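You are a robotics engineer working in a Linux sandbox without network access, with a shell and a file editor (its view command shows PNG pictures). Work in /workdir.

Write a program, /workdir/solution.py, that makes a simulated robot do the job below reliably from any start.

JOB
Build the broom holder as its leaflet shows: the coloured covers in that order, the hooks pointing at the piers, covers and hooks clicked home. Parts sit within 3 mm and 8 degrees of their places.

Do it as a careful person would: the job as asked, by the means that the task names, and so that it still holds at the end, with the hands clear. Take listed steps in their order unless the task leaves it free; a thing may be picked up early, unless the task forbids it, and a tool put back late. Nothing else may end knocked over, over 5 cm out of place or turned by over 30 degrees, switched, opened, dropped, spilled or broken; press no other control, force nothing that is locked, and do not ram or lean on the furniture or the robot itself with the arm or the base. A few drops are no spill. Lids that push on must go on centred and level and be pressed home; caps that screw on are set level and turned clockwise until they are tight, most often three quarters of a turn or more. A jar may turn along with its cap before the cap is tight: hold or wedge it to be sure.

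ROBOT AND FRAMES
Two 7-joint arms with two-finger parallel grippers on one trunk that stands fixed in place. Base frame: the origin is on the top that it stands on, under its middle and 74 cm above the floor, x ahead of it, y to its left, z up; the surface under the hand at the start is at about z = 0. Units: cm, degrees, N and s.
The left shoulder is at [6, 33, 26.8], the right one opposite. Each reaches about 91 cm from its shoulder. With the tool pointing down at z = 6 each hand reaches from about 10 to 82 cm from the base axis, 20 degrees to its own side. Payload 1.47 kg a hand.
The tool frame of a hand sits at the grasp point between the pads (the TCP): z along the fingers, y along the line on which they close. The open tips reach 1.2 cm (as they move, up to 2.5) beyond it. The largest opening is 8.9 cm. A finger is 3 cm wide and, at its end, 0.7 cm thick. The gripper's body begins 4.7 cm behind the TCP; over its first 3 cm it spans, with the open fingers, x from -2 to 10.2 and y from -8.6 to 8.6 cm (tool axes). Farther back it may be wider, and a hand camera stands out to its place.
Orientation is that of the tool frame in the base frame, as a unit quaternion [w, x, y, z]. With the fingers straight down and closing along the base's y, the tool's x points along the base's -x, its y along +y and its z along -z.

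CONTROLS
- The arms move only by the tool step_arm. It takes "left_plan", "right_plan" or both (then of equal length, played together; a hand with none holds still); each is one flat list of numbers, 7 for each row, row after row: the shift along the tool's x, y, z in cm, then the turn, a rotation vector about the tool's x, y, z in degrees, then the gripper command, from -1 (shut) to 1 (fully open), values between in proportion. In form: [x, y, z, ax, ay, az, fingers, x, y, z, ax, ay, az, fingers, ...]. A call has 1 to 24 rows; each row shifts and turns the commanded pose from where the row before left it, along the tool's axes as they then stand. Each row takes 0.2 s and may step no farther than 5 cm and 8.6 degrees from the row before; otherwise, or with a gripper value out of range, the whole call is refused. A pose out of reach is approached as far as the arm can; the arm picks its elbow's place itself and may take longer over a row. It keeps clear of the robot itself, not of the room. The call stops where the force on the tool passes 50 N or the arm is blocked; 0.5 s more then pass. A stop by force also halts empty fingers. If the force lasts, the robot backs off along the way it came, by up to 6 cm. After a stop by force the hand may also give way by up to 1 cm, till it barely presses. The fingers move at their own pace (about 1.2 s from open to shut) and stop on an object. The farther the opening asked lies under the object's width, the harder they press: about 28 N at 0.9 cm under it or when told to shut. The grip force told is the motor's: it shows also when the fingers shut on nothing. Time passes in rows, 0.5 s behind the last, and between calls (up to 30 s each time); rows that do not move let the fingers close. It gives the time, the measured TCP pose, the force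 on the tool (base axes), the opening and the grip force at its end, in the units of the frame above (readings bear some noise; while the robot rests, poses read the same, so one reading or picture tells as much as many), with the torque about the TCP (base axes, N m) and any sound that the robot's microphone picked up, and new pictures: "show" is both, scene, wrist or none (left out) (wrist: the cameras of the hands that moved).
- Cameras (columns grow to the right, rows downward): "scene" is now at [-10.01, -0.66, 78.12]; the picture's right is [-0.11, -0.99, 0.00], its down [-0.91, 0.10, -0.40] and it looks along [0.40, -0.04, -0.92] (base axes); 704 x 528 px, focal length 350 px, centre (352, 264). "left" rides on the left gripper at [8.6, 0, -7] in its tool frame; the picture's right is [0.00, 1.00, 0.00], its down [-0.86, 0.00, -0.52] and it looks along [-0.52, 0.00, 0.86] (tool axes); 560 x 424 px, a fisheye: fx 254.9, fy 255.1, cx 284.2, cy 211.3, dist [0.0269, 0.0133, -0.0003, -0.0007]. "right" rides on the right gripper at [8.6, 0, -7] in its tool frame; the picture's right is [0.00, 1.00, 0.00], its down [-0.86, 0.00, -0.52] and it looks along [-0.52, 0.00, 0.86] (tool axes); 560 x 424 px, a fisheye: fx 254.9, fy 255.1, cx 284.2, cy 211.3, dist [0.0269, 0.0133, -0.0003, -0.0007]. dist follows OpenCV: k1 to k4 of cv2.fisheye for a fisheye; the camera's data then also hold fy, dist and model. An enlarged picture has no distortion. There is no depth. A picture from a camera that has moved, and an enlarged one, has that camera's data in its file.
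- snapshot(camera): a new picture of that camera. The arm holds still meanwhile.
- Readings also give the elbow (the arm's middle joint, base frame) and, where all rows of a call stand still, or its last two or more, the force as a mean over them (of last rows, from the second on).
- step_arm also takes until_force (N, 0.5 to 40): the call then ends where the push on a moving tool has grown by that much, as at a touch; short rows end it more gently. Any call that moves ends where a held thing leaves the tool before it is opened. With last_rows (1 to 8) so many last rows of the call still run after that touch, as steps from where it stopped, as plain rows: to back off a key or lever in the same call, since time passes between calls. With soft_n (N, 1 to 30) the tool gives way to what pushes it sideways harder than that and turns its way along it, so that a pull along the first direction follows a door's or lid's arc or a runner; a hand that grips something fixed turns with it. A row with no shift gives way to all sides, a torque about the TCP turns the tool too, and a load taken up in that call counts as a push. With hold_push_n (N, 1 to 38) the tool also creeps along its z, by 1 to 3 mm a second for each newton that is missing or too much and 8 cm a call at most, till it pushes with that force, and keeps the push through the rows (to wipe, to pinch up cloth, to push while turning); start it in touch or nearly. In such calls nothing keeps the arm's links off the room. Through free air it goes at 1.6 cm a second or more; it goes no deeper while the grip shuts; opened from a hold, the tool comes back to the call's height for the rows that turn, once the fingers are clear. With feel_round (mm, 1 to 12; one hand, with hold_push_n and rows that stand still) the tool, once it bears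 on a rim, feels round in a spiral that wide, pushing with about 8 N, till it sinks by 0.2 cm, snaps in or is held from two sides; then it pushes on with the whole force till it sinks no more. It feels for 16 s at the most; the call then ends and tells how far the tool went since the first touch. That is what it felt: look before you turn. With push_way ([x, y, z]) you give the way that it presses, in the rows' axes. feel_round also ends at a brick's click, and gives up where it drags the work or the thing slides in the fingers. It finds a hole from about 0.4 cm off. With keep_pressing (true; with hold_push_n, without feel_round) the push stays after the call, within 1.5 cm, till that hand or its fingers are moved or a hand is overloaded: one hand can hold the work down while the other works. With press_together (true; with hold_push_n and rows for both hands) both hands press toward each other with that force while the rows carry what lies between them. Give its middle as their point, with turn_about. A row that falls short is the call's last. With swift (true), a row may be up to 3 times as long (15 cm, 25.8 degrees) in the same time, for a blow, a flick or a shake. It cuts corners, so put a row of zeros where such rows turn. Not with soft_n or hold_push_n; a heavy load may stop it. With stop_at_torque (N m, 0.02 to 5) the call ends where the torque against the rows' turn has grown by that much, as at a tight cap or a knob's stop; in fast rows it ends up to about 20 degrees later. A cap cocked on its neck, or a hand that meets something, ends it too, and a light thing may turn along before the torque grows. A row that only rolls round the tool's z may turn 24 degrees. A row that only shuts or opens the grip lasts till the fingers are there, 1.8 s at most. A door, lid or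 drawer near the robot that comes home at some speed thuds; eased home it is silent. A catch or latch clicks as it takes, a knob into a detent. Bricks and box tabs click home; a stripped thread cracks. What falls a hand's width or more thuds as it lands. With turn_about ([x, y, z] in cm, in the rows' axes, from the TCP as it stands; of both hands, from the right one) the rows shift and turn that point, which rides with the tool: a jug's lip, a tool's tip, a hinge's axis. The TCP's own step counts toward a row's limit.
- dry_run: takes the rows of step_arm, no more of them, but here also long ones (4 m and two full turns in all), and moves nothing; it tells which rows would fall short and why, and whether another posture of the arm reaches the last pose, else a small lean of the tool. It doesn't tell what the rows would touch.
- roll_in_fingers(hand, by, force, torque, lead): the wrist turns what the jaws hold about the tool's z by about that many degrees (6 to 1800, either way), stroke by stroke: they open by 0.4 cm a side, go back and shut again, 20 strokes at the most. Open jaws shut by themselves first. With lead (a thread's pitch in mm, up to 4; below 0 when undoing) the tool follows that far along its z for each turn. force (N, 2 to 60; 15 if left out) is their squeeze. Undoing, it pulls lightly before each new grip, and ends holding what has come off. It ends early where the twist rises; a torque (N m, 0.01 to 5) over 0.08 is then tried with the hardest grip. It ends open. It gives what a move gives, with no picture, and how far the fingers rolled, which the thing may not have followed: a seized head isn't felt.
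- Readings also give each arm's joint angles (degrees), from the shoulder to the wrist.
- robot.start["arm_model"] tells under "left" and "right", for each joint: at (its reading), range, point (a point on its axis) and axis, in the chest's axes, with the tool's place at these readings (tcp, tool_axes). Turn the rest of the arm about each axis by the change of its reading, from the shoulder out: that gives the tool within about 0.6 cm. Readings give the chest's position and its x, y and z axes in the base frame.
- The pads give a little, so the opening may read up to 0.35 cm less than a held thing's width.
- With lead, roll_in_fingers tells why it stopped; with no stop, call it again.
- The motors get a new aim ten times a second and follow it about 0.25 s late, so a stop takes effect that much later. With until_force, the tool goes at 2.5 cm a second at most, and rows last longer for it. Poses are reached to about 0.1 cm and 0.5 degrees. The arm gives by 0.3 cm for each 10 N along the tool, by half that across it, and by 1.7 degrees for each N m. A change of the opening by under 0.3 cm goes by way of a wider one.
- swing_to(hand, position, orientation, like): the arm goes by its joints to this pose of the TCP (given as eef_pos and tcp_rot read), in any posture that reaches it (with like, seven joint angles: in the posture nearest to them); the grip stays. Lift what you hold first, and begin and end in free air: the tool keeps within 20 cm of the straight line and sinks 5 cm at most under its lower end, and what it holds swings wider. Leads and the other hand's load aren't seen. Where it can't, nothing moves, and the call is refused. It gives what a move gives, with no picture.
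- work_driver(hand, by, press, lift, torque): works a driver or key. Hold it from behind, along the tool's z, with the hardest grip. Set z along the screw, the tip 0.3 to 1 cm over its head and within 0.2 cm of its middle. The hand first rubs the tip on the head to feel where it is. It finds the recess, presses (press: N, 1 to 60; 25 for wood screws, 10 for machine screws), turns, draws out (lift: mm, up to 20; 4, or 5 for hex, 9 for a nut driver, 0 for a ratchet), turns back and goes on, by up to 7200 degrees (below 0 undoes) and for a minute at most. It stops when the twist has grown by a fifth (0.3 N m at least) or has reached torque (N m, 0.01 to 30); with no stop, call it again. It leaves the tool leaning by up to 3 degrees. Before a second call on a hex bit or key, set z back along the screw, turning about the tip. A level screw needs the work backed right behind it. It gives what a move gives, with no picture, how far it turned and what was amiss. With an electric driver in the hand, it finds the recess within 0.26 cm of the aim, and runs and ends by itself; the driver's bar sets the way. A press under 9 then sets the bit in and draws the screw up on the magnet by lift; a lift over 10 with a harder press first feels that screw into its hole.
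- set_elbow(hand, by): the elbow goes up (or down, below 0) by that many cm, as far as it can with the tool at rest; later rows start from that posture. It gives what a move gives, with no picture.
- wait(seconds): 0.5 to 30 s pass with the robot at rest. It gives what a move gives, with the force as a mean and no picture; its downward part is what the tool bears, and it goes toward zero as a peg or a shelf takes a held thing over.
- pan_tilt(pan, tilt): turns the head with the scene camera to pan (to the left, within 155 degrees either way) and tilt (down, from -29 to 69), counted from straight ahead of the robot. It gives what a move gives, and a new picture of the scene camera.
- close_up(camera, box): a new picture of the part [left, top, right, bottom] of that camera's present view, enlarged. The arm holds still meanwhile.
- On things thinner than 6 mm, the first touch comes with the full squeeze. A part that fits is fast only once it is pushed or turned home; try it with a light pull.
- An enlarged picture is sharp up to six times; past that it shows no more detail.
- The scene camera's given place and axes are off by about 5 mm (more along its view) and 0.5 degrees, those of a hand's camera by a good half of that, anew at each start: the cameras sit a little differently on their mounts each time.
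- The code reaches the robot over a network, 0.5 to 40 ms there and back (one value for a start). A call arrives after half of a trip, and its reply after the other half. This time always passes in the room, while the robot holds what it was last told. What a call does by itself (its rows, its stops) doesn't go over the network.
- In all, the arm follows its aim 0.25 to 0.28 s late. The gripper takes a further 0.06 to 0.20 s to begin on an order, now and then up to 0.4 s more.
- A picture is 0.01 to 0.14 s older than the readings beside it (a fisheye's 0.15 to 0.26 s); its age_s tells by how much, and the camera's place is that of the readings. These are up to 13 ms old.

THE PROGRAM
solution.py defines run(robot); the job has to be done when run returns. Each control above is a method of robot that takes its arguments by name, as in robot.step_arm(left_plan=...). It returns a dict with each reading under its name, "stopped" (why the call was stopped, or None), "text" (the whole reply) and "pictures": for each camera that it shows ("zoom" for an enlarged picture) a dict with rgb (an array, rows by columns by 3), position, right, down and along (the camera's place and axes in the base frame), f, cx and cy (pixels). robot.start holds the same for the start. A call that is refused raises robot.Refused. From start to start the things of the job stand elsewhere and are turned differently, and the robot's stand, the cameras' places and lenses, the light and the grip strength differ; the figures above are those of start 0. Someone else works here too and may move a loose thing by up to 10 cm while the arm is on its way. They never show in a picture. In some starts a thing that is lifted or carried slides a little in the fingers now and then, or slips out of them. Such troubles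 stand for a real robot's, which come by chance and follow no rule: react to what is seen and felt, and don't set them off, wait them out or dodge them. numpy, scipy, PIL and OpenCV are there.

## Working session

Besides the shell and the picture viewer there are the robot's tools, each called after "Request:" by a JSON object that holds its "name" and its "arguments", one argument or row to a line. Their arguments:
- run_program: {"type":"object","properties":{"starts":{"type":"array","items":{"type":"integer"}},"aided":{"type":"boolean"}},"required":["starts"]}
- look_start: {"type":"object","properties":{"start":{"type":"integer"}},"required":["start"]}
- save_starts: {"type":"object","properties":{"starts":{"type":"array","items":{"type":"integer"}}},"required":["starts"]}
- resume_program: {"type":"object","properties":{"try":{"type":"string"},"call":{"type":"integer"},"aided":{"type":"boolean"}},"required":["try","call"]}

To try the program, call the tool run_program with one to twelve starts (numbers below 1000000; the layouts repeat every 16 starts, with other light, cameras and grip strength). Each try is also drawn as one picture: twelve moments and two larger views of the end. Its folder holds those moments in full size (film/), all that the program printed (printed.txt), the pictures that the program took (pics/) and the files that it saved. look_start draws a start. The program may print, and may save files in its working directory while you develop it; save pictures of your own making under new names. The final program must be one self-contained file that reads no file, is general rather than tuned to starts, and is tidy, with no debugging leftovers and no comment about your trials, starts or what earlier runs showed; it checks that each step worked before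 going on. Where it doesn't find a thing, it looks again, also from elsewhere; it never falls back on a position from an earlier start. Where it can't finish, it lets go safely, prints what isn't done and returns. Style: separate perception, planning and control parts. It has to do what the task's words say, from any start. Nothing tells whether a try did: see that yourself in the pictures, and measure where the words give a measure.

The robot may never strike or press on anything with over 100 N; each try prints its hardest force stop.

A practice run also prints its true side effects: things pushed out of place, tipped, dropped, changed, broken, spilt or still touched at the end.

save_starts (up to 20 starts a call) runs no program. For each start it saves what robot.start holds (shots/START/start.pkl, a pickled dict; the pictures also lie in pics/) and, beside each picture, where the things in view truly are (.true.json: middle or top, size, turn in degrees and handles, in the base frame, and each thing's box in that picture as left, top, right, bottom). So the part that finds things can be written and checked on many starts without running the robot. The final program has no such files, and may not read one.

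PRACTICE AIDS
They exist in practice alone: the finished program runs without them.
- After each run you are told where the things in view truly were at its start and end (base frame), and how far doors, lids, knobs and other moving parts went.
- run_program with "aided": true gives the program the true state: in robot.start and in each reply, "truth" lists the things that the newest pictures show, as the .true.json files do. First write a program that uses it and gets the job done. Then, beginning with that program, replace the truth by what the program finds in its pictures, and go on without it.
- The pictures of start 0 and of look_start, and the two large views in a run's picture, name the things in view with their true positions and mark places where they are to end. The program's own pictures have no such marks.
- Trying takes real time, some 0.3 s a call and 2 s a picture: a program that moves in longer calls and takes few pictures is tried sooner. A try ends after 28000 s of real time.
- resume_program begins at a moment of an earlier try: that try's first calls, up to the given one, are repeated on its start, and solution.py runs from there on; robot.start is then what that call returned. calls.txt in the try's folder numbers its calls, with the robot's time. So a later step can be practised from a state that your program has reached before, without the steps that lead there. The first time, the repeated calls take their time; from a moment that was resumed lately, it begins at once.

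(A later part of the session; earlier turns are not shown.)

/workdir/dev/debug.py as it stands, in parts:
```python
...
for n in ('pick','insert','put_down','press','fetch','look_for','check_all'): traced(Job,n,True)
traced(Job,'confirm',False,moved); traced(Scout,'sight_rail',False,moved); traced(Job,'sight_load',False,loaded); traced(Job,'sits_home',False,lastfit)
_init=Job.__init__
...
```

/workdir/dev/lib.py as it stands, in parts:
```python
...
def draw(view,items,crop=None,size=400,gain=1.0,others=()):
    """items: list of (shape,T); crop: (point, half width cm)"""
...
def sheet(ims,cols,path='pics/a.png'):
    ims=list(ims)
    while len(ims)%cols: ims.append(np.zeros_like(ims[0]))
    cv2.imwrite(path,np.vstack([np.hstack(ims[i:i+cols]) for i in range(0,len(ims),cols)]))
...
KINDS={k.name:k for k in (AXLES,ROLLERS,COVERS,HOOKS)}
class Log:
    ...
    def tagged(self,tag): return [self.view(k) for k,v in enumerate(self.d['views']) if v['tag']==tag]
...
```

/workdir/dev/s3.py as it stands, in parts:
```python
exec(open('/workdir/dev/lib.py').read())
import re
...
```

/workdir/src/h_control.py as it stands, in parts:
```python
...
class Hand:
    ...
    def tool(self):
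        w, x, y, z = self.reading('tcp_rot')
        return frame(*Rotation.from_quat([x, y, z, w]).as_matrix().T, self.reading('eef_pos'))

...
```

```bash
cd /workdir; cat dev/lib.py; cat src/b_models.py; grep -n "def find_load" -A48 src/d_search.py
```

```text
import glob,pickle,sys,time,os
for f in sorted(glob.glob('/workdir/src/*.py')): exec(compile(open(f).read(),f,'exec'))
def q2T(q,p):
    T=shift(*p); T[:3,:3]=Rotation.from_quat([q[1],q[2],q[3],q[0]]).as_matrix(); return T
def draw(view,items,crop=None,size=400,gain=1.0,others=()):
    """items: list of (shape,T); crop: (point, half width cm)"""
    im=np.clip(255*(view.image/255)**(1/gain),0,255).astype(np.uint8)[:,:,::-1].copy()
    if crop is not None:
        c=view.project(np.array(crop[0],float)); w=crop[1]*view.scale(np.array(crop[0],float))
    else: c=view.size/2; w=view.size[0]/2
    s=size/2/w
    M=np.array([[s,0,size/2-s*c[0]],[0,s,size/2-s*c[1]]])
    im=cv2.warpAffine(im,M,(size,size),flags=cv2.INTER_CUBIC)
    for shape,T in items:
        P,n,c_=expected_edges(view,shape,T,others,spacing=max(1.5,4/s))
        for u in view.project(carry(T,P))@M[:,:2].T+M[:,2]:
            x,y=int(round(u[0])),int(round(u[1]))
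            if 0<=x<size and 0<=y<size: im[y,x]=(0,255,0); im[y,max(x-1,0)]=(0,255,0)
    return im
def sheet(ims,cols,path='pics/a.png'):
    ims=list(ims)
    while len(ims)%cols: ims.append(np.zeros_like(ims[0]))
    cv2.imwrite(path,np.vstack([np.hstack(ims[i:i+cols]) for i in range(0,len(ims),cols)]))
np.set_printoptions(precision=3,suppress=True,linewidth=200)
def source(pic,mount):
    c=HandCamera(pic,np.eye(4)); c.mount=mount; return c
def survey(run):
    d=pickle.load(open(sorted(glob.glob(f'/workdir/runs/*{run}/survey.pkl'))[-1],'rb')); m={}
    vs=[]
    for v in d['views']:
        w=View(v['pic'],v['tool'],m.setdefault(v['hand'],source(v['pic'],v['mount'])),placed(finger_solids(v['width'])+PALM[:1],v['tool'])); w.hand=v['hand']; vs.append(w)
    return vs,d
def truth(layout):
    import json
    seen={}
    for c in ['scene','left','right']:
        for t in json.load(open(f'/workdir/shots/{layout%16}/pics/000_{c}.true.json'))['things']: seen[(t['name'],tuple(t['centre']))]=t
    return list(seen.values())
KINDS={k.name:k for k in (AXLES,ROLLERS,COVERS,HOOKS)}
class Log:
    def __init__(self,run):
        self.dir=sorted(glob.glob(f'/workdir/runs/*{run}/log.pkl'))[-1]; self.d=d=pickle.load(open(self.dir,'rb')); self.events=d['events']; self.src={}
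    def view(self,k):
        v=self.d['views'][k]; pic=dict(v['pic'],rgb=cv2.imdecode(v['png'],1)); h=self.d['hands'][v['hand']]
        if v['hand'] not in self.src:
            p0=next(x for x in self.d['views'] if x['hand']==v['hand'])
            self.src[v['hand']]=source(dict(p0['pic'],rgb=np.zeros((424,560,3))),h['mount']); self.src[v['hand']].table_hue=h['hue']
        tool=shift(*(h['offset']-v['offset']))@v['tool']
        w=View(pic,tool,self.src[v['hand']],placed(finger_solids(v['width'])+PALM[:1],tool)); w.index=k; w.hand=v['hand']; w.point=v['point']; w.tag=v['tag']; w.width=v['width']; return w
    def tagged(self,tag): return [self.view(k) for k,v in enumerate(self.d['views']) if v['tag']==tag]
    def tags(self): return list(dict.fromkeys(v['tag'] for v in self.d['views']))
    def world(self,st=None):
        st=st or (self.events[0][1] if isinstance(self.events[0],tuple) else next(e for e in self.events if e['name']=='survey')['after']); s=self.d['start']
        w=World(HEAD_STAND+Arm(s,'left').column+Arm(s,'right').column)
        w.rail,w.leaflet,w.trays,w.order=st['rail'],st['leaflet'],st['trays'],list(COLOURS); w.cloths=[Solid(c) for c in st['cloths']]
        w.loose=[Part(KINDS[n],T,c) for n,T,c in st['loose']]; w.fitted=[Part(KINDS[n],T,c) for n,T,c in st['fitted']]
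        return w
# --------------------------------------------------------------------------
# Models: the kit, what stands round it, and the gripper
# --------------------------------------------------------------------------

class Shape:
    """Convex solids, the contrast of their outline (None: unused) and outlines marked on their faces."""

    def __init__(self, solids, contrast, marks=()):
        self.solids, self.contrast, self.marks = solids, contrast, list(marks)
        self.corners = np.vstack([solid.corners for solid in solids])
        self.middle = (self.corners.min(0) + self.corners.max(0)) / 2


# The rail's x runs from the pier that has no stud to the far end, its y from the sockets to the piers.
PLATE_HALF, PLATE_Z, PIER_Z, PIN_Z = (17.5, 4.2), 3.2, 6.0, 6.9
PIER_XS, PIER_Y, SOCKET_Y = (-16.0, -8.0, 0.0, 8.0, 16.0), 1.4, -3.0
AXLE_XS = tuple(x - 3.0 for x in PIER_XS[1:])
RAIL = Shape(
    [block((-19.5, 19.5), (-4.8, 4.8), (0, 1.8)), block((-17.5, 17.5), (-4.2, 4.2), (1.8, PLATE_Z))]
    + [block((x - 0.75, x + 0.75), (PIER_Y - 1.9, PIER_Y + 1.9), (PLATE_Z, PIER_Z)) for x in PIER_XS]
    + [drum(0.4, PIER_Z, PIN_Z, x, PIER_Y, corners=8) for x in PIER_XS[1:]],
    None,
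    [(rectangle(*PLATE_HALF, PLATE_Z), Z, -1)]
    + [(rectangle(0.52, 0.52, PLATE_Z, x, SOCKET_Y), Z, 1) for x in PIER_XS]
    + [(ring(0.415, PLATE_Z, x, PIER_Y), Z, 1) for x in AXLE_XS])
RAIL_HOLES = Shape(RAIL.solids, None, RAIL.marks[1:])

# Each part's origin is the middle of its underside as it is fitted; a hook's nose points along y.
AXLE = Shape([drum(0.4, 0, 4.9, bevel=0.12)], 0, [(ring(0.28, 4.9), Z, 0), (ring(0.28, 0), -Z, 0)])
ROLLER = Shape([drum(1.66, 0, 2.72, bevel=0.1, corners=32)], 1,
               [(ring(0.44, 2.6), Z, 1), (ring(0.44, 0.12), -Z, 1)])
COVER = Shape([block((-2.4, 2.4), (-1.9, 1.9), (0, 1.1), 0.03)], 0,
              [(ring(0.47, z, x), side, 1) for x in (-1.5, 1.5) for z, side in ((1.1, Z), (0.0, -Z))])
COLOURS = ('red', 'yellow', 'green', 'blue')
HOOK_COLLAR = block((-0.8, 0.8), (-0.8, 0.8), (1.1, 1.43), 0.08)
HOOK = Shape([Solid(np.vstack([rectangle(0.39, 0.39, 0), rectangle(0.5, 0.5, 0.14), rectangle(0.5, 0.5, 1.1)])),
              HOOK_COLLAR,
              block((-0.56, 0.56), (-0.4, 0.4), (1.35, 4.3), 0.09),
              block((-0.56, 0.56), (-0.4, 1.48), (3.78, 4.5), 0.09)], 1)


@dataclass(eq=False)
class Kind:
    """What all parts of one sort have in common."""

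    name: str
    shape: Shape
    symmetries: np.ndarray  # the poses that map the part onto itself
    pinches: tuple  # the axes along which fingers may close on it
    rests: tuple  # the turns in which it may be put down, each with a cost
    seats: list  # where it goes, in the rail's frame
    entry: float  # how far above its seat it first meets the rail
    clicks: bool


def symmetries(shape, spins):
    flip = shift(*shape.middle) @ turn(X, 180) @ shift(*-shape.middle)
    return np.array([turn(Z, 360 * k / spins) @ end for end in (np.eye(4), flip) for k in range(spins)])


UPRIGHT = np.eye(4)
AXLES = Kind('axle', AXLE, symmetries(AXLE, 18), (Y,), ((turn(X, 90), 0),),
             [shift(x, PIER_Y, 2.0) for x in AXLE_XS], 1.2, False)
ROLLERS = Kind('roller', ROLLER, symmetries(ROLLER, 18), (Y,), ((UPRIGHT, 0),),
               [shift(x, PIER_Y, PLATE_Z) for x in AXLE_XS], PIN_Z - PLATE_Z, False)
COVERS = Kind('cover', COVER, symmetries(COVER, 2), (Y, X), ((UPRIGHT, 0),),
              [shift(x + 1.5, PIER_Y, PIER_Z) for x in AXLE_XS], PIN_Z - PIER_Z, True)
HOOKS = Kind('hook', HOOK, np.array([UPRIGHT]), (X, -X, Y, -Y, Z, -Z),
             ((UPRIGHT, 0), (turn(X, 98), 1.0), (turn(X, -75), 1.2), (turn(Y, 94), 2.0), (turn(Y, -94), 2.0)),
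             [shift(x, SOCKET_Y, 2.1) for x in PIER_XS], 1.1, True)
STEPS = (AXLES, ROLLERS, COVERS, HOOKS)

# By the material that a search goes for: the tint by which it shows from near, and the kinds made of it.
MATERIALS = {'black': ('dark', (HOOKS, ROLLERS)), **{colour: (colour, (COVERS,)) for colour in COLOURS},
             'steel': ('steel', (AXLES,))}

TRAY_HALF, TRAY_FLOOR, TRAY_RIM = np.array([13.96, 9.96]), 0.4, 1.4
RACK_X, RACK_AXLE_YS = -9.5, (-6.6, -2.2, 2.2, 6.6)


def tray_shape(racks, hole):
    """A tray with racks, each given by its x, its height and the y of its holes."""
    x, y = TRAY_HALF
    solids = [block((-x, x), (-y, y), (0, TRAY_FLOOR))]
    for s in (-1, 1):
        solids += [block((s * (x - 0.3), s * x), (-y, y), (0, TRAY_RIM)),
                   block((-x, x), (s * (y - 0.3), s * y), (0, TRAY_RIM))]
        solids += [block((s * (x - 0.65), s * x), (t * (y - 0.65), t * y), (0, TRAY_RIM)) for t in (-1, 1)]
    marks = [(rectangle(x - 0.15, y - 0.15, TRAY_RIM), Z, 1)]
    for x, z, ys in racks:
        solids.append(block((x - 1.1, x + 1.1), (ys[0] - 1.1, ys[-1] + 1.1), (0, z)))
        marks += [(rectangle(1.1, ys[-1] + 1.1, z, x), Z, -1)] + [(rectangle(hole, hole, z, x, y), Z, 1) for y in ys if hole]
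    return Shape(solids, None, marks)


AXLE_TRAY = tray_shape([(RACK_X, 1.8, RACK_AXLE_YS)], 0)
HOOK_TRAY = tray_shape([(-10.0, 1.6, (-5, 0, 5)), (-4.5, 1.6, (-2.5, 2.5))], 0.55)
TRAYS = (AXLE_TRAY, HOOK_TRAY)

# The leaflet's origin is the middle of its lower edge; it leans back along x.  SHEET has x to the reader's right.
SHEET, SHEET_SIZE = turn(Y, 30) @ frame(-Y, Z, -X, (0, 21, 0)), np.array([42.0, 29.7])
SHEET_CORNERS = carry(SHEET, rectangle(*SHEET_SIZE / 2, 0, *SHEET_SIZE / 2))
LEAFLET = Shape([Solid(np.vstack([SHEET_CORNERS, SHEET_CORNERS[2:] * [1.1, 1, 0]]))], None,
                [(SHEET_CORNERS, SHEET[:3, 2], 0)])

WALL = block((17, 60), (-150, 150), (0, 120))
HEAD_STAND = [drum(6.0, 0, 8.5, corners=12), block((-13, 8), (-3, 3), (8, 12)), block((-9, 2.5), (-4, 4), (12, 75))]


def finger_tip(width):
    """How far the finger tips reach beyond the TCP at this opening."""
    return np.sqrt(5.5 ** 2 - (width / 2 - 0.9) ** 2) - 2.99


@functools.lru_cache(maxsize=None)
def finger_solids(width):
    tip, inner = finger_tip(width), width / 2
    outer = max(5.5, inner + 4.2)
    solids = []
    for s in (-1, 1):
        link = ((inner + 0.3, 3.7), (inner + 1.7, 3.7), (outer, 6.5), (outer, 8.0), (inner + 0.3, 8.0))
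        solids += [block((-1.5, 1.5), (s * inner, s * (inner + 0.7)), (tip - 4.2, tip)),
                   block((-0.9, 0.9), (s * (inner + 0.5), s * (inner + 1.4)), (tip - 4.6, tip - 1.1)),
                   Solid([[x, s * y, tip - back] for x in (-1.2, 1.2) for y, back in link])]
    return solids


PALM = [Solid(np.vstack([rectangle(2.0, 5.2, -4.7), rectangle(3.3, 5.2, -9.0), rectangle(3.8, 4.4, -14.5)])),
        block((-5.6, -2.5), (-1.5, 1.5), (-11.7, -7.7)),
        block((-1.3, 1.3), (-1.3, 1.3), (-2.5, 0.1)).at(shift(8.6, 0, -7) @ turn(Y, -31.2)),
        Solid([[x, y, z - dz] for x, z in ((3, -11.0), (8.6, -7.8)) for y in (-1, 1) for dz in (0, 1.2)])]


def skin(solid, spacing):
    """Points spread over a solid's surface."""
    points = [solid.corners]
    for a, b, c in solid.corners[ConvexHull(solid.corners).simplices]:
        n = int(np.ceil(max(np.linalg.norm(b - a), np.linalg.norm(c - a), np.linalg.norm(c - b)) / spacing))
        points.append([a + (b - a) * i / n + (c - a) * j / n for i in range(n + 1) for j in range(n + 1 - i)])
    points = np.vstack(points)
    return points[np.unique(np.round(points / spacing), axis=0, return_index=True)[1]]


@functools.lru_cache(maxsize=None)
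def finger_points(width):
    """Points on the fingers, closest together at the tips."""
    fine, coarse = (np.vstack([skin(solid, spacing) for solid in finger_solids(width)]) for spacing in (0.45, 1.1))
    return np.vstack([fine[fine[:, 2] > finger_tip(width) - 1.6], coarse])


PALM_POINTS = np.vstack([skin(solid, 1.6) for solid in PALM])


370:def find_load(view, shape, guess, touched_at=None):
371-    """The pose of a held part and the share of its edges seen; touched_at is the height that a touch suggests for it."""
372-    pivot = view.tool @ shift(0, 0, 1.5)
373-
374-    def fit(start, sideways, downward, angle, reach=0.4):
375-        stiffness = jaw_stiffness(view.tool, start, sideways, downward, angle)
376-        return fit_shape([view], shape, start, stiffness, (reach, reach / 2, 0.08, 0.05))
377-
378-    T, share = fit(guess, 0.04, 0.3, 3, 0.3)
379-    if touched_at is not None:
380-        T, share = max([(T, share - 0.03), fit(shift(0, 0, touched_at - guess[2, 3]) @ guess, 0.3, 0.05, 4)], key=lambda f: f[1])
381-    if share < 0.65:
382-        slides = itertools.product((0, 0.4, 0.8, 1.2, -0.4), (0, -10, 10, -22, 22))
383-        fits = [fit(shift(0, 0, -drop) @ pivot @ turn(Y, angle) @ inverse(pivot) @ guess, 0.15, 0.4, 6) for drop, angle in slides]
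384-        T, share = max([(T, share)] + [(pose, seen - 0.06) for pose, seen in fits], key=lambda f: f[1])
385-    return T, share
386-
387-
```

```bash
cd /workdir; cat src/c_edges.py; cat src/a_geometry.py
```

```text
# --------------------------------------------------------------------------
# Perception 1: pictures, and fitting the edges of a known shape to them
# --------------------------------------------------------------------------

class Lens:
    """A pinhole or fisheye lens; points are in the camera's own frame."""

    def __init__(self, picture):
        self.f = np.array([picture['f'], picture.get('fy', picture['f'])])
        self.centre = np.array([picture['cx'], picture['cy']]) - 0.5
        self.bend = np.append(np.asarray(picture['dist'])[3::-1], 1.0) if picture.get('model') == 'fisheye' else None

    def project(self, points):
        if self.bend is None:
            return self.f * points[..., :2] / np.maximum(points[..., 2:], 1e-3) + self.centre
        aside = np.linalg.norm(points[..., :2], axis=-1, keepdims=True) + 1e-9
        angle = np.minimum(np.arctan2(aside, points[..., 2:]), 1.6)
        return self.f * angle * np.polyval(self.bend, angle ** 2) * points[..., :2] / aside + self.centre

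    def rays(self, pixels):
        flat = (pixels - self.centre) / self.f
        if self.bend is not None:
            angle = radius = np.linalg.norm(flat, axis=-1, keepdims=True) + 1e-9
            for _ in range(6):
                angle = radius / np.polyval(self.bend, angle ** 2)
            flat = flat * np.tan(np.minimum(angle, 1.5)) / radius
        return np.concatenate([flat, np.ones_like(flat[..., :1])], -1)


class HandCamera:
    """What is known of a hand's camera: its pose on the tool, and the hue that it sees on the table."""

    def __init__(self, picture, tool):
        along = unit(np.array(picture['along']))
        down = unit(np.cross(along, picture['right']))
        self.mount = self.given = inverse(tool) @ frame(np.cross(down, along), down, along, picture['position'])
        self.lens, self.size = Lens(picture), np.array(picture['rgb'].shape[1::-1])
        self.table_hue = np.zeros(2)


class View:
    """A hand camera's picture, with the tool pose that it was taken from and the solids that screen it."""

    def __init__(self, picture, tool, source, screens=()):
        self.image = cv2.GaussianBlur(picture['rgb'].astype(np.float32), (0, 0), 0.8)
        self.lens = Lens(picture)
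        self.size = np.array(self.image.shape[1::-1])
        self.tool, self.source, self.screens = tool, source, list(screens)

    @property
    def camera(self):
        return self.tool @ self.source.mount

    def project(self, points):
        return self.lens.project(carry(inverse(self.camera), points))

    def rays(self, pixels):
        """Directions (base axes) through the pixels, each one cm long along the camera's axis."""
        return self.lens.rays(pixels) @ self.camera[:3, :3].T

    def scale(self, point):
        """Pixels per cm at this point."""
        local = carry(inverse(self.camera), point)
        return self.lens.f[0] / max(local[2] if self.lens.bend is None else np.linalg.norm(local), 1.0)

    def inside(self, pixels, margin=0.0):
        framed = ((pixels >= margin) & (pixels <= self.size - 1 - margin)).all(-1)
        if self.lens.bend is None:
            return framed
        return framed & (np.linalg.norm((pixels - self.lens.centre) / self.lens.f, axis=-1) < 1.08)

    def hidden(self, solids, pixels, depth=np.inf):
        origin, rays = self.camera[:3, 3], self.rays(pixels)
        hit = np.zeros(len(pixels), bool)
        for solid in solids:
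            hit |= solid.meets(origin, rays, depth)
        return hit


def lookup(image, pixels):
    """Bilinear samples of an image at an array of pixels with two leading axes."""
    return cv2.remap(image, pixels.astype(np.float32), None, cv2.INTER_LINEAR, borderMode=cv2.BORDER_REPLICATE)


def trace(view, T, corners, spacing):
    """Points along the outline of convex corners as the view sees it, with outward normals."""
    flat = view.project(carry(T, corners))
    a = cv2.convexHull(flat.astype(np.float32), returnPoints=False)[:, 0]
    b = np.roll(a, -1)
    length = np.linalg.norm(flat[b] - flat[a], axis=1) + 1e-9
    end = np.cumsum(length)
    count = int(np.clip(end[-1] / spacing, 8, 160))
    s = (np.arange(count) + 0.5) * end[-1] / count
    k = np.searchsorted(end, s)
    points = corners[b[k]] + ((end[k] - s) / length[k])[:, None] * (corners[a[k]] - corners[b[k]])
    along = (flat[b[k]] - flat[a[k]]) / length[k, None]
    return points, np.column_stack([along[:, 1], -along[:, 0]])


def expected_edges(view, shape, T, others=(), spacing=5.0):
    """The shape's edges that the view should show: points (shape frame), normals and contrasts."""
    own, camera = placed(shape.solids, T), view.camera
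    front = list(others) + view.screens
    found = [(np.zeros((0, 3)), np.zeros((0, 2)), np.zeros(0))]
    outlines = [] if shape.contrast is None else [(s.corners, None, shape.contrast) for s in shape.solids]
    for corners, facing, contrast in outlines + shape.marks:
        if facing is not None and unit(camera[:3, 3] - carry(T, corners.mean(0))) @ T[:3, :3] @ facing < 0.25:
            continue
        points, normals = trace(view, T, corners, spacing)
        found.append((points, normals, np.full(len(points), contrast + (10 if facing is None else 0))))
    points, normals, contrast = (np.concatenate(column) for column in zip(*found))
    rim = contrast > 5
    world = carry(T, points)
    pixels, depth = view.project(world), carry(inverse(camera), world)[:, 2]
    keep = view.inside(pixels, 4) & (depth > 1)
    keep &= ~view.hidden(own, pixels + 2.5 * normals * rim[:, None], np.where(rim, np.inf, depth - 0.25))
    keep &= ~view.hidden(front, pixels + 2.5 * normals, depth - 0.25)
    return points[keep], normals[keep], (contrast - 10 * rim)[keep]


def edge_strength(view, pixels, normals, contrast):
    """How sharply the colour changes across edges, for rows of pixels with one column for each edge.

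    A contrast of 1 asks for a darker inside, -1 for a lighter one, 0 for any change.
    """
    inner, outer = (lookup(view.image, pixels + side * normals) for side in (-1.2, 1.2))
    change = (outer - inner) / np.sqrt(0.5 * (outer + inner).mean(-1, keepdims=True) + 10) / 8
    light = change.mean(-1)
    hue = np.linalg.norm(change - light[..., None], axis=-1)
    signed = light * contrast
    return np.where(contrast == 0, np.abs(light), np.maximum(signed, -0.3 * signed)) + hue


class Sighting:
    """The edges that one view shows within some reach (cm) of where a shape's edges are expected."""

    FAINT = 0.035

    def __init__(self, view, shape, T, reach, others=()):
        self.view = view
        self.points, self.normals, contrast = expected_edges(view, shape, T, others)
        self.scale = view.scale(T[:3, 3])
        self.target = view.project(carry(T, self.points))
        self.strength = np.zeros(len(self.points))
        if not len(self.points):
            return
        span = int(np.clip(reach * self.scale, 3, 60))
        steps = np.arange(-span - 1.0, span + 2)
        s = edge_strength(view, self.target + steps[:, None, None] * self.normals, self.normals, contrast).T
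        left, middle, right = s[:, :-2], s[:, 1:-1], s[:, 2:]
        merit = np.sqrt(middle) * ((middle >= left) & (middle >= right)) * (1 - 0.5 * (steps[1:-1] / span) ** 2)
        best = np.arange(len(s)), merit.argmax(1)
        fine = 0.5 * (right[best] - left[best]) / np.maximum(2 * middle[best] - left[best] - right[best], 1e-6)
        self.target = self.target + (steps[1:-1][best[1]] + np.clip(fine, -0.5, 0.5))[:, None] * self.normals
        self.strength = np.where(merit[best] > 0, middle[best], 0)

    def errors(self, T):
        """Edge errors (cm), their weights, the points and the errors' slopes by the points."""
        world = carry(T, self.points)
        probes = world + 0.01 * np.vstack([np.zeros(3), np.eye(3)])[:, None]
        error = ((self.view.project(probes) - self.target) * self.normals).sum(-1) / self.scale
        weight = np.clip(self.strength / self.FAINT - 0.7, 0, 2) / 2
        return error[0], weight, world, (error[1:] - error[0]).T / 0.01

    def agreement(self, T):
        """For each expected edge point, how well (0 to 1) the picture bears it out."""
        error, weight, _, _ = self.errors(T)
        return np.minimum(2 * weight, 1) * np.exp(-0.5 * (error / (0.025 + 0.6 / self.scale)) ** 2)


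def level_doubt(sideways, upward, yaw):
    return [sideways, sideways, upward, 0.02, 0.02, yaw]


def pose_slopes(world, slope, origin):
    return np.hstack([slope, np.radians(np.cross(world - origin, slope))])


def fit_shape(views, shape, T, doubt, reaches=(0.4, 0.2, 0.1, 0.06), others=()):
    """The pose near T whose edges best match the views, and the share of its edges that were seen.

    doubt gives how far T may be off, along and about the base axes, or a full 6 x 6 stiffness.
    """
    stiffness = np.diag(1 / np.square(doubt)) if np.ndim(doubt) == 1 else doubt
    guess = T
    for reach in reaches:
        sightings = [Sighting(view, shape, T, reach, others) for view in views]
        for _ in range(4):
            H, g = stiffness.copy(), stiffness @ difference(T, guess)
            for sighting in sightings:
                error, weight, world, slope = sighting.errors(T)
                J = pose_slopes(world, slope, T[:3, 3])
                weight = weight / (1 + (error / (0.3 * reach)) ** 2) ** 2 / (0.05 + 0.5 * reach) ** 2
                H += J.T @ (weight[:, None] * J)
                g += J.T @ (weight * error)
            T = nudge(T, -np.linalg.solve(H, g))
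    seen = np.concatenate([sighting.agreement(T) for sighting in sightings])
    return T, seen.sum() / max(len(seen), 25)


def edges_shown(views, shape, T, offsets, play, others=(), spacing=8.0):
    """For each view, and T shifted by each of the offsets: the strengths of the shape's edges, give or take some play."""
    for view in views:
        points, normals, contrast = expected_edges(view, shape, T, others, spacing)
        if len(points):
            pixels, aside = view.project(carry(T, points) + offsets[:, None]), play * view.scale(T[:3, 3])
            yield np.max([edge_strength(view, pixels + side * normals, normals, contrast) for side in (-aside, 0, aside)], 0)


def grid(radius, count):
    return np.mgrid[-radius:radius:count * 1j, -radius:radius:count * 1j, :1].reshape(3, -1).T


def slid(views, shape, T, radius, others=()):
    """T shifted sideways, within a radius, to where the views show most of the shape's edges."""
    offsets = grid(radius, 21)
    score = -1e-3 * np.linalg.norm(offsets, axis=1)
    for strength in edges_shown(views, shape, T, offsets, 0.03 * radius, others):
        score += np.minimum(strength, 0.2).sum(1)
    return shift(*offsets[score.argmax()]) @ T


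def calibrate(views, shapes, poses, starts=None):
    """Fit the pose of the views' camera on its hand together with the poses of shapes that stand on the table.

    starts gives, for each view, where that view alone shows the shapes.  Gives their poses and the share of edges seen.
    """
    source, count = views[0].source, len(shapes)
    stiffness = np.diag(1 / np.square([0.3] * 3 + [0.4] * 3 + level_doubt(5, 0.001, 10) * count))
    priors = [source.given] + [shift(0, 0, -T[2, 3]) @ T for T in poses]
    for stage, reach in enumerate((0.4, 0.25, 0.12, 0.06, 0.06)):
        rough = starts and not stage
        sightings = [(k, Sighting(view, shapes[k], starts[n][k] if rough else poses[k], reach))
                     for n, view in enumerate(views) for k in range(count)]
        for tolerance in (2.0, 1.0, 0.5, 0.25, 0.12) if rough else (0.3 * reach,) * 4:
            H = stiffness.copy()
            g = stiffness @ np.concatenate([difference(T, prior) for T, prior in zip([source.mount, *poses], priors)])
            for k, sighting in sightings:
                error, weight, world, slope = sighting.errors(poses[k])
                axes, eye = sighting.view.tool[:3, :3], sighting.view.camera[:3, 3]
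                J = np.zeros((len(error), count + 1, 6))
                J[:, 0] = (-pose_slopes(world, slope, eye).reshape(-1, 3) @ axes).reshape(-1, 6)
                J[:, k + 1] = pose_slopes(world, slope, poses[k][:3, 3])
                J = J.reshape(len(error), len(H))
                weight = weight / (1 + (error / tolerance) ** 2) ** 2 / (0.05 + 0.5 * reach) ** 2
                H += J.T @ (weight[:, None] * J)
                g += J.T @ (weight * error)
            steps = -np.linalg.solve(H, g).reshape(-1, 6)
            source.mount, *poses = (nudge(T, step) for T, step in zip([source.mount, *poses], steps))
    return poses, np.concatenate([sighting.agreement(poses[k]) for k, sighting in sightings]).mean()


# --------------------------------------------------------------------------
# Geometry.  Poses are 4 x 4 matrices; units are cm, degrees and newtons.
# --------------------------------------------------------------------------

X, Y, Z = np.eye(3)


def unit(v):
    return v / np.linalg.norm(v, axis=-1, keepdims=True)


def shift(*p):
    T = np.eye(4)
    T[:3, 3] = p
    return T


def turn(axis, degrees=1.0):
    """The turn about an axis; with no angle given, the axis is a rotation vector."""
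    T = np.eye(4)
    T[:3, :3] = cv2.Rodrigues(np.radians(degrees) * np.asarray(axis, float))[0]
    return T


def frame(x, y, z, origin):
    T = shift(*origin)
    T[:3, :3] = np.column_stack([x, y, z])
    return T


def inverse(T):
    return frame(*T[:3, :3], -T[:3, :3].T @ T[:3, 3])


def carry(T, points):
    return np.asarray(points, float) @ T[:3, :3].T + T[:3, 3]


def nudge(T, d):
    """T shifted by d[:3] and turned about its own origin by d[3:], both in the outer axes."""
    out = turn(d[3:]) @ T
    out[:3, 3] = T[:3, 3] + d[:3]
    return out


def difference(A, B):
    """The nudge that takes B to A."""
    spin = Rotation.from_matrix(A[:3, :3] @ B[:3, :3].T).as_rotvec(degrees=True)
    return np.concatenate([A[:3, 3] - B[:3, 3], spin])


def gap(A, B):
    """Distance and angle between two poses."""
    d = difference(A, B)
    return np.linalg.norm(d[:3]), np.linalg.norm(d[3:])


def angle_between(a, b):
    return np.degrees(np.arccos(np.clip(unit(a) @ unit(b), -1, 1)))


def heading(v):
    return np.degrees(np.arctan2(v[1], v[0]))


def ring(radius, z, x=0.0, y=0.0, corners=24):
    a = np.linspace(0, 2 * np.pi, corners, endpoint=False)
    return np.column_stack([x + radius * np.cos(a), y + radius * np.sin(a), np.full(corners, z)])


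def rectangle(half_x, half_y, z, x=0.0, y=0.0):
    return np.array([[x + i * half_x, y + j * half_y, z] for i, j in ((-1, -1), (1, -1), (1, 1), (-1, 1))])


class Solid:
    """A convex body, known by its corners and by the planes that bound it."""

    def __init__(self, corners, planes=None):
        self.corners = np.asarray(corners, float)
        if planes is None:
            planes = np.unique(ConvexHull(self.corners).equations.round(5), axis=0)
        self.planes = planes

    def at(self, T):
        return Solid(carry(T, self.corners), self.planes @ inverse(T))

    def clearance(self, points):
        """How far the points lie outside (a lower bound; negative inside)."""
        return (points @ self.planes[:, :3].T + self.planes[:, 3]).max(-1)

    def meets(self, origin, rays, reach=np.inf):
        """Whether origin + t * ray is inside for some t between 0 and reach."""
        height = self.planes[:, :3] @ origin + self.planes[:, 3]
        slope = rays @ self.planes[:, :3].T
        t = -height / np.where(np.abs(slope) < 1e-9, 1e-9, slope)
        first = np.where(slope < 0, t, 0).max(1)
        last = np.where(slope < 0, np.inf, t).min(1)
        return np.maximum(first, 0) < np.minimum(last, reach)


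def block(xs, ys, zs, bevel=0.0):
    corners = np.array(list(itertools.product(xs, ys, zs)), float)
    if bevel:
        inward = bevel * np.sign(corners.mean(0) - corners)
        corners = np.vstack([corners + inward * (1 - axis) for axis in np.eye(3)])
    return Solid(corners)


def drum(radius, z0, z1, x=0.0, y=0.0, bevel=0.0, corners=24):
    levels = [(radius, z0 + bevel), (radius, z1 - bevel)]
    if bevel:
        levels += [(radius - bevel, z0), (radius - bevel, z1)]
    return Solid(np.vstack([ring(r, z, x, y, corners) for r, z in levels]))


def placed(solids, T):
    return [solid.at(T) for solid in solids]
```

```bash
cd /workdir; cat > dev/loads.py <<'E'
exec(open('/workdir/dev/lib.py').read())
L=Log(sys.argv[1]); lo,hi=int(sys.argv[2]),int(sys.argv[3]); ims=[]
for n,e in enumerate(L.events):
    if e['name']=='sight_load' and lo<=n<=hi:
        v=L.tagged(e['tag'])[0]; kind=KINDS[e['load'][0][0]]
        nxt=next((x for x in L.events[n+1:] if x['load']),None)
        T=v.tool@nxt['load'][0][1]
        im=draw(v,[(kind.shape,T)],None,400,1.2); cv2.putText(im,f'{n} v{v.index}',(5,20),0,0.6,(0,0,255),2); ims.append(im)
sheet(ims[:12],4)
E
timeout 100 python3 dev/loads.py 014_start224 0 48
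```

```text
(no output)
```

View /workdir/pics/a.png

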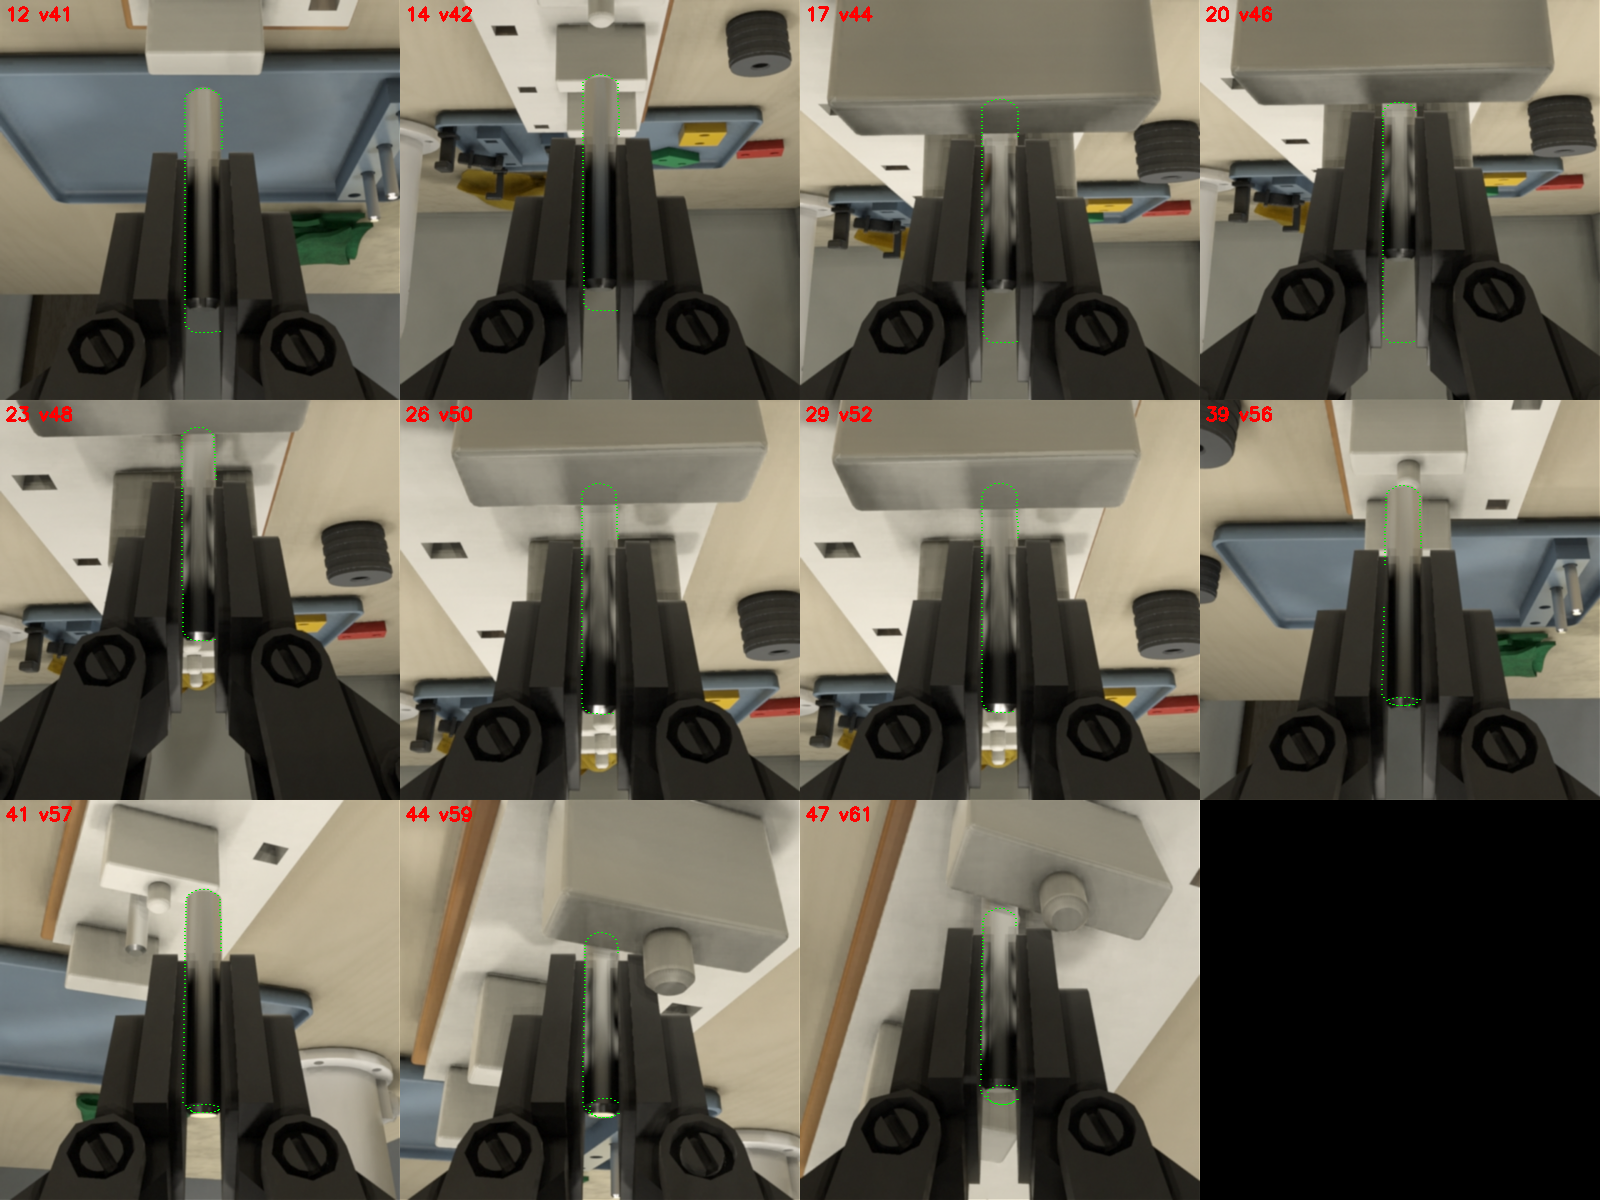

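```bash
cd /workdir; sed -n "1,92p" runs/014_start225/trace.txt | cut -c1-170 | grep -v "inspect#\|touch" | tail -62; sed -n "93,120p" runs/014_start225/trace.txt | cut -c1-200 | head -8; echo; sed -n "1,8p;55,80p" runs/014_start226/trace.txt | cut -c1-190 | grep -v "inspect#\|touch"
```

```text
[ 291 c159 v46]  approach#20 axle@[30.2 37.   2.8]  -> left grip(w0.8 c0.52) at[30.18 36.99  5.09] tilt0
[ 291 c159 v46]  pick#21 axle@[30.2 37.   2.8] left grip(w0.8 c0.52) at[30.18 36.99  5.09] tilt0
[ 293 c161 v47]   confirm#22 left axle@[30.2 37.   2.8] -> d[-0.02  0.04 -0.07] share 0.88
[ 302 c164 v47] insert#23 left
[ 304 c166 v47]  bring#24 left  -> T[38.88  4.69  2.  ]
[ 306 c168 v48]  sight_load#25 left -> d[-0.   -0.09 -0.07 -0.36 -0.07 -0.  ] share 0.85/0.85 n1 w0.8 tilt0
[ 308 c169 v49]  sight_rail#26 left -> d[ 0.05 -0.05  0.06] share 0.87
[ 311 c171 v49]  push#27 left T[38.93  4.67  6.74] False -> -0.07
[ 317 c175 v50]  sits_home#28  axle@[-3.   1.4  4.4] -> True d[-0.03  0.02 -0.07 -0.49 -0.06 -0.02] share 0.86
[ 317 c175 v50] fetch#29 axle
[ 321 c177 v50]  approach#30 axle@[30.  32.6  2.8]  -> left grip(w0.8 c0.53) at[30.24 32.75  5.08] tilt15
[ 321 c177 v50]  pick#31 axle@[30.  32.6  2.8] left grip(w0.8 c0.53) at[30.24 32.75  5.08] tilt15
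[ 323 c179 v51]   confirm#32 left axle@[30.  32.6  2.8] -> d[0.01 0.04 0.13] share 0.91
[ 331 c182 v51] insert#33 left
[ 333 c184 v51]  bring#34 left  -> T[39.03 -3.36  2.  ]
[ 336 c186 v52]  sight_load#35 left -> d[-0.07 -0.09  0.   -0.35  0.71 -0.16] share 0.63/0.63 n26 w0.8 tilt15
[ 338 c187 v53]  sight_rail#36 left -> d[ 0.04  0.06 -0.19] share 0.91
[ 342 c190 v53]  push#37 left T[39.15 -3.46  6.65] False -> 0.00
[ 346 c194 v54]  sits_home#38  axle@[5.  1.4 4.4] -> True d[ 0.02  0.02 -0.03 -0.45  0.07 -0.15] share 0.83
[ 346 c194 v54] fetch#39 axle
[ 349 c197 v54]  approach#40 axle@[29.9 28.2  2.8]  -> left grip(w0.8 c0.52) at[29.92 28.2   5.09] tilt0
[ 349 c197 v54]  pick#41 axle@[29.9 28.2  2.8] left grip(w0.8 c0.52) at[29.92 28.2   5.09] tilt0
[ 351 c199 v55]   confirm#42 left axle@[29.9 28.2  2.8] -> d[ 0.01  0.03 -0.01] share 0.84
[ 357 c202 v55] insert#43 left
[ 360 c204 v55]  bring#44 left  -> T[ 39.14 -11.3    2.  ]
[ 362 c206 v56]  sight_load#45 left -> d[0.01 0.02 0.   0.36 0.01 0.65] share 0.87/0.87 n1 w0.8 tilt0
[ 364 c207 v57]  sight_rail#46 left -> d[-0.   -0.05  0.15] share 0.80
[ 371 c211 v57]  push#47 left T[ 39.15 -11.34   6.69] False -> -0.04
[ 375 c215 v58]  sits_home#48  axle@[13.   1.4  4.4] -> True d[ 0.   -0.   -0.06  0.08  0.01  0.03] share 0.77
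[ 375 c215 v58] fetch#49 roller
[ 383 c219 v58]    cannot glide left [21.01 35.99  2.9 ] head -81 tilt 15 row 1 (row 1: the arm would meet the robot's body; short by 1.7 cm and 0.0 degrees; another post
[ 384 c221 v58]  approach#50 roller@[20.9 36.4  1.4]  -> left grip(w3.3 c0.57) at[20.94 36.4   2.72] tilt0
[ 384 c221 v58]  pick#51 roller@[20.9 36.4  1.4] left grip(w3.3 c0.57) at[20.94 36.4   2.72] tilt0
[ 386 c223 v59]   confirm#52 left roller@[20.9 36.4  1.4] -> d[ 0.    0.05 -0.02] share 0.64
[ 393 c226 v59] insert#53 left
[ 393 c226 v59]  REFUSED swing_to left [53.1 22.  24. ] it found no way there; nothing moved
[ 393 c226 v59]  REFUSED swing_to left [53.7 19.4 27.9] it found no way there; nothing moved
[ 395 c227 v59]  REFUSED swing_to left [53.9 16.5 33.2] it found no way there; nothing moved
[ 395 c227 v59]    no travel left [38.96  4.58 12.51]
[ 395 c227 v59]  REFUSED swing_to left [51.2 15.8 24.7] it found no way there; nothing moved
[ 395 c227 v59]  REFUSED swing_to left [50.9 13.5 28.8] it found no way there; nothing moved
[ 396 c227 v59]  REFUSED swing_to left [50.8 11.  34.2] it found no way there; nothing moved
[ 396 c227 v59]    no travel left [38.86 12.58 12.51]
[ 396 c227 v59]  REFUSED swing_to left [53.   6.7 26.5] it found no way there; nothing moved
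[ 396 c227 v59]  REFUSED swing_to left [52.5  4.8 30.3] it found no way there; nothing moved
[ 396 c227 v59]  REFUSED swing_to left [48.9  4.4 34.4] it found no way there; nothing moved
[ 396 c227 v59]    no travel left [39.07 -3.42 12.51]
[ 397 c227 v59]  REFUSED swing_to left [54.4  1.8 28.2] it found no way there; nothing moved
[ 397 c227 v59]  REFUSED swing_to left [53.7  0.2 31.8] it found no way there; nothing moved
[ 397 c227 v59]  REFUSED swing_to left [47.4  2.4 34.4] it found no way there; nothing moved
[ 397 c227 v59]    no travel left [ 39.17 -11.42  12.51]
[ 397 c227 v59]  REFUSED swing_to left [51.2 15.9 24.7] it found no way there; nothing moved
[ 398 c227 v59]  REFUSED swing_to left [50.9 13.6 28.8] it found no way there; nothing moved
[ 398 c227 v59]  REFUSED swing_to left [50.8 11.1 34.2] it found no way there; nothing moved
[ 398 c227 v59]    no travel left [38.86 12.74 12.51]
[ 398 c227 v59]  REFUSED swing_to left [51.9 11.3 25.4] it found no way there; nothing moved
[ 398 c227 v59]  REFUSED swing_to left [51.5  9.2 29.3] it found no way there; nothing moved
[ 399 c227 v59]  REFUSED swing_to left [50.6  7.1 34.4] it found no way there; nothing moved
[ 399 c227 v59]    no travel left [38.96  4.74 12.51]
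[ 399 c227 v59]  bring#54 SETBACK there is no way to bring the roller to its place []
[ 399 c227 v59]  insert#53 SETBACK there is no way to bring the roller to its place []
[ 399 c227 v59] insert#55 left
[ 399 c227 v59]  REFUSED swing_to left [51.9 11.3 25.4] it found no way there; nothing moved
[ 399 c227 v59]  REFUSED swing_to left [51.5  9.2 29.3] it found no way there; nothing moved
[ 400 c227 v59]  REFUSED swing_to left [50.5  7.1 34.4] it found no way there; nothing moved
[ 400 c227 v59]    no travel left [38.96  4.58 12.51]
[ 400 c227 v59]  REFUSED swing_to left [51.2 15.8 24.7] it found no way there; nothing moved
[ 400 c227 v59]  REFUSED swing_to left [50.9 13.5 28.8] it found no way there; nothing moved
[ 400 c227 v59]  REFUSED swing_to left [50.8 11.  34.2] it found no way there; nothing moved
[ 400 c227 v59]    no travel left [38.86 12.58 12.51]

[   1 c2 v0] survey#0 
[  51 c33 v10]  survey#0 SETBACK the rail does not match its pictures [0.24, 0.27, 0.35]
[  51 c33 v10] survey#1 
[ 110 c68 v20]  survey#1 SETBACK the rail does not match its pictures [0.13, 0.16, 0.22]
[ 110 c68 v20] survey#2 
[ 486 c281 v79]  push#47 left T[ 38.7  -31.31   6.6 ] False -> -0.01
[ 491 c285 v80]  sits_home#48  axle@[13.   1.4  4.4] -> True d[-0.04  0.01 -0.04 -0.15  0.14 -0.01] share 0.87
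[ 491 c285 v80] fetch#49 roller
[ 498 c288 v80]  approach#50 roller@[14.6 22.2  1.4]  -> left grip(w3.3 c0.72) at[15.1  21.73  3.1 ] tilt30
[ 498 c288 v80]  pick#51 roller@[14.6 22.2  1.4] left grip(w3.3 c0.72) at[15.1  21.73  3.1 ] tilt30
[ 499 c290 v81]   confirm#52 left roller@[14.6 22.2  1.4] -> d[ 0.09 -0.05 -0.12] share 0.52
[ 508 c294 v81] insert#53 left
[ 510 c296 v81]  bring#54 left  -> T[37.86 -7.67  3.2 ]
[ 512 c298 v82]  sight_load#55 left -> d[-0.01 -0.06  0.05 -0.54 -0.07 -0.1 ] share 0.85/0.85 n1 w3.3 tilt30
[ 514 c299 v83]  sight_rail#56 left -> d[-0.01 -0.03 -0.23] share 0.85
[ 520 c301 v83]  push#57 left T[37.93 -8.33  6.22] False -> 0.05
[ 524 c305 v84]  sits_home#58  roller@[-11.    1.4   4.6] -> True d[ 0.05 -0.01  0.11 -0.22  0.33  0.3 ] share 0.81
[ 524 c305 v84] fetch#59 roller
[ 527 c307 v84]  approach#60 roller@[11.4  9.2  1.4]  -> left grip(w3.3 c0.65) at[11.76  9.24  2.9 ] tilt15
[ 527 c307 v84]  pick#61 roller@[11.4  9.2  1.4] left grip(w3.3 c0.65) at[11.76  9.24  2.9 ] tilt15
[ 530 c309 v85]   confirm#62 left roller@[11.4  9.2  1.4] -> d[ 0.   -0.01 -0.07] share 0.60
[ 537 c312 v85] insert#63 left
[ 538 c312 v85]  bring#64 SETBACK there is no way to bring the roller to its place []
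[ 538 c312 v85]  insert#63 SETBACK there is no way to bring the roller to its place []
[ 538 c312 v85] insert#65 left
[ 538 c312 v85]  bring#66 SETBACK there is no way to bring the roller to its place []
[ 538 c312 v85]  insert#65 SETBACK there is no way to bring the roller to its place []
[ 538 c312 v85] put_down#67 left 
[ 538 c312 v85]  bring#68 SETBACK there is no way to bring the roller to its place []
```

```bash
cd /workdir; ls runs/014_start226; sed -n "305,316p" runs/014_start226/calls.txt | cut -c1-250; sed -n "219,230p" runs/014_start225/calls.txt | cut -c1-250; cat dev/p1.py | head -40
```

```text
calls.txt
film
film.png
log.pkl
pics
printed.txt
solution.py
trace.txt
305 486.9 s close_up
306 490.9 s swing_to
307 490.9 s dry_run
308 492.2 s wait
309 492.2 s close_up
310 497.0 s step_arm
311 498.3 s step_arm
312 502.8 s step_arm
313 508.7 s step_arm
314 509.8 s step_arm
315 511.4 s step_arm
316 513.5 s swing_to
219 350.3 s dry_run
220 351.8 s swing_to
221 351.8 s dry_run
222 353.1 s wait
223 353.1 s close_up
224 357.7 s step_arm
225 359.0 s step_arm
226 363.5 s step_arm
227 365.3 s swing_to
228 465.3 s step_arm
229 468.6 s step_arm
230 469.8 s step_arm
exec(open('/workdir/dev/lib.py').read())
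class FakeHand(Hand):
    def __init__(self,start,name):
        self.name=name; self.arm=Arm(start,name); self.side=np.sign(self.arm.foot[1]); self.load=None
        self.q=np.array([-self.side*20.,-15,0,125,0,70,0])
    posture=property(lambda s:s.q); tool=property(lambda s:s.arm.forward(s.q[None])[2][0]); width=8.9
def plan_all(w,hands,kinds=STEPS):
    n=0
    for kind in STEPS:
        while w.seats_for(kind):
            parts=sorted((p for p in w.loose if p.kind is kind),key=lambda part: (abs(part.pose[2, 2]) < 0.9, -part.middle[1]))
            if not parts: print('no part'); return
            if kind not in kinds:
                p=parts[0]; w.loose.remove(p); w.fitted.append(Part(kind,w.seats_for(kind,p.colour)[0],p.colour)); continue
            t0=time.time(); done=False
            n+=1
            if n>24: print('LOOP'); return
            for mode in ('seat','up','rest'):
              for p in parts:
                hs=sorted(hands,key=lambda h:np.linalg.norm(p.middle-h.arm.foot))
                tg=seat_site(w,p) if mode=='seat' else resting_site(w,hands,p,kind.rests[:1] if mode=='up' else kind.rests[1:]); src=lying_site(w,p)
                pl=next(plan_picks(hs,kind,src,tg),None)
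                if not pl: print('   no',mode,'plan',p.name,p.middle.round(1),round(time.time()-t0,1)); continue
                h,g,path,q=pl; w.loose.remove(p); c,pp,qq=next(x for x in tg.ways(h,g.pose,g.width) if mode=='seat' or leads_on(w,hands,Part(kind,x[1][1]@inverse(g.pose),p.colour))); w.loose.append(p); pose=pp[1]@inverse(g.pose)
                print(f'{mode} {p.name:12s}',p.middle.round(1),'up',p.pose[2,:3].round(1),h.name,'w',g.width,'gc %.2f'%g.cost,'grip',g.pose[:3,3].round(1),g.pose[:3,1].round(1),'tilt %.0f->%.0f'%(tilt_of(path[1]),tilt_of(pp[1])),'open',src.opening(path[1],g.width),tg.opening(pp[1],g.width),'pc %.2f'%c,carry(inverse(w.rail),pose[:3,3]).round(0) if mode=='seat' else (pose[:3,3].round(1),pose[2,:3].round(1)),'%.1fs'%(time.time()-t0))
                if mode=='seat':
                    w.loose.remove(p); w.fitted.append(Part(kind,min(w.seats_for(kind,p.colour),key=lambda s:misfit(kind,w.rail@s,pose)[0]),p.colour))
                else: p.pose=pose
                done=True; break
              if done: break
            if not done: print('STUCK'); return
if __name__=='__main__':
  for run in sys.argv[1:]:
    L=Log(run); w=L.world(); print('==',run)
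    w.trays=find_trays(TopView([v for v in L.tagged('') if v.point is None],w.tall_things()))
    f=f'/tmp/{run}_hooks.pkl'
    if not os.path.exists(f):
        Ts=[]
        for tag in L.tags()[1:]:
            vs=L.tagged(tag); p=vs[0].point; Ts+=find_parts(vs,HOOKS,'dark',p,w.near(p,10),1)
```

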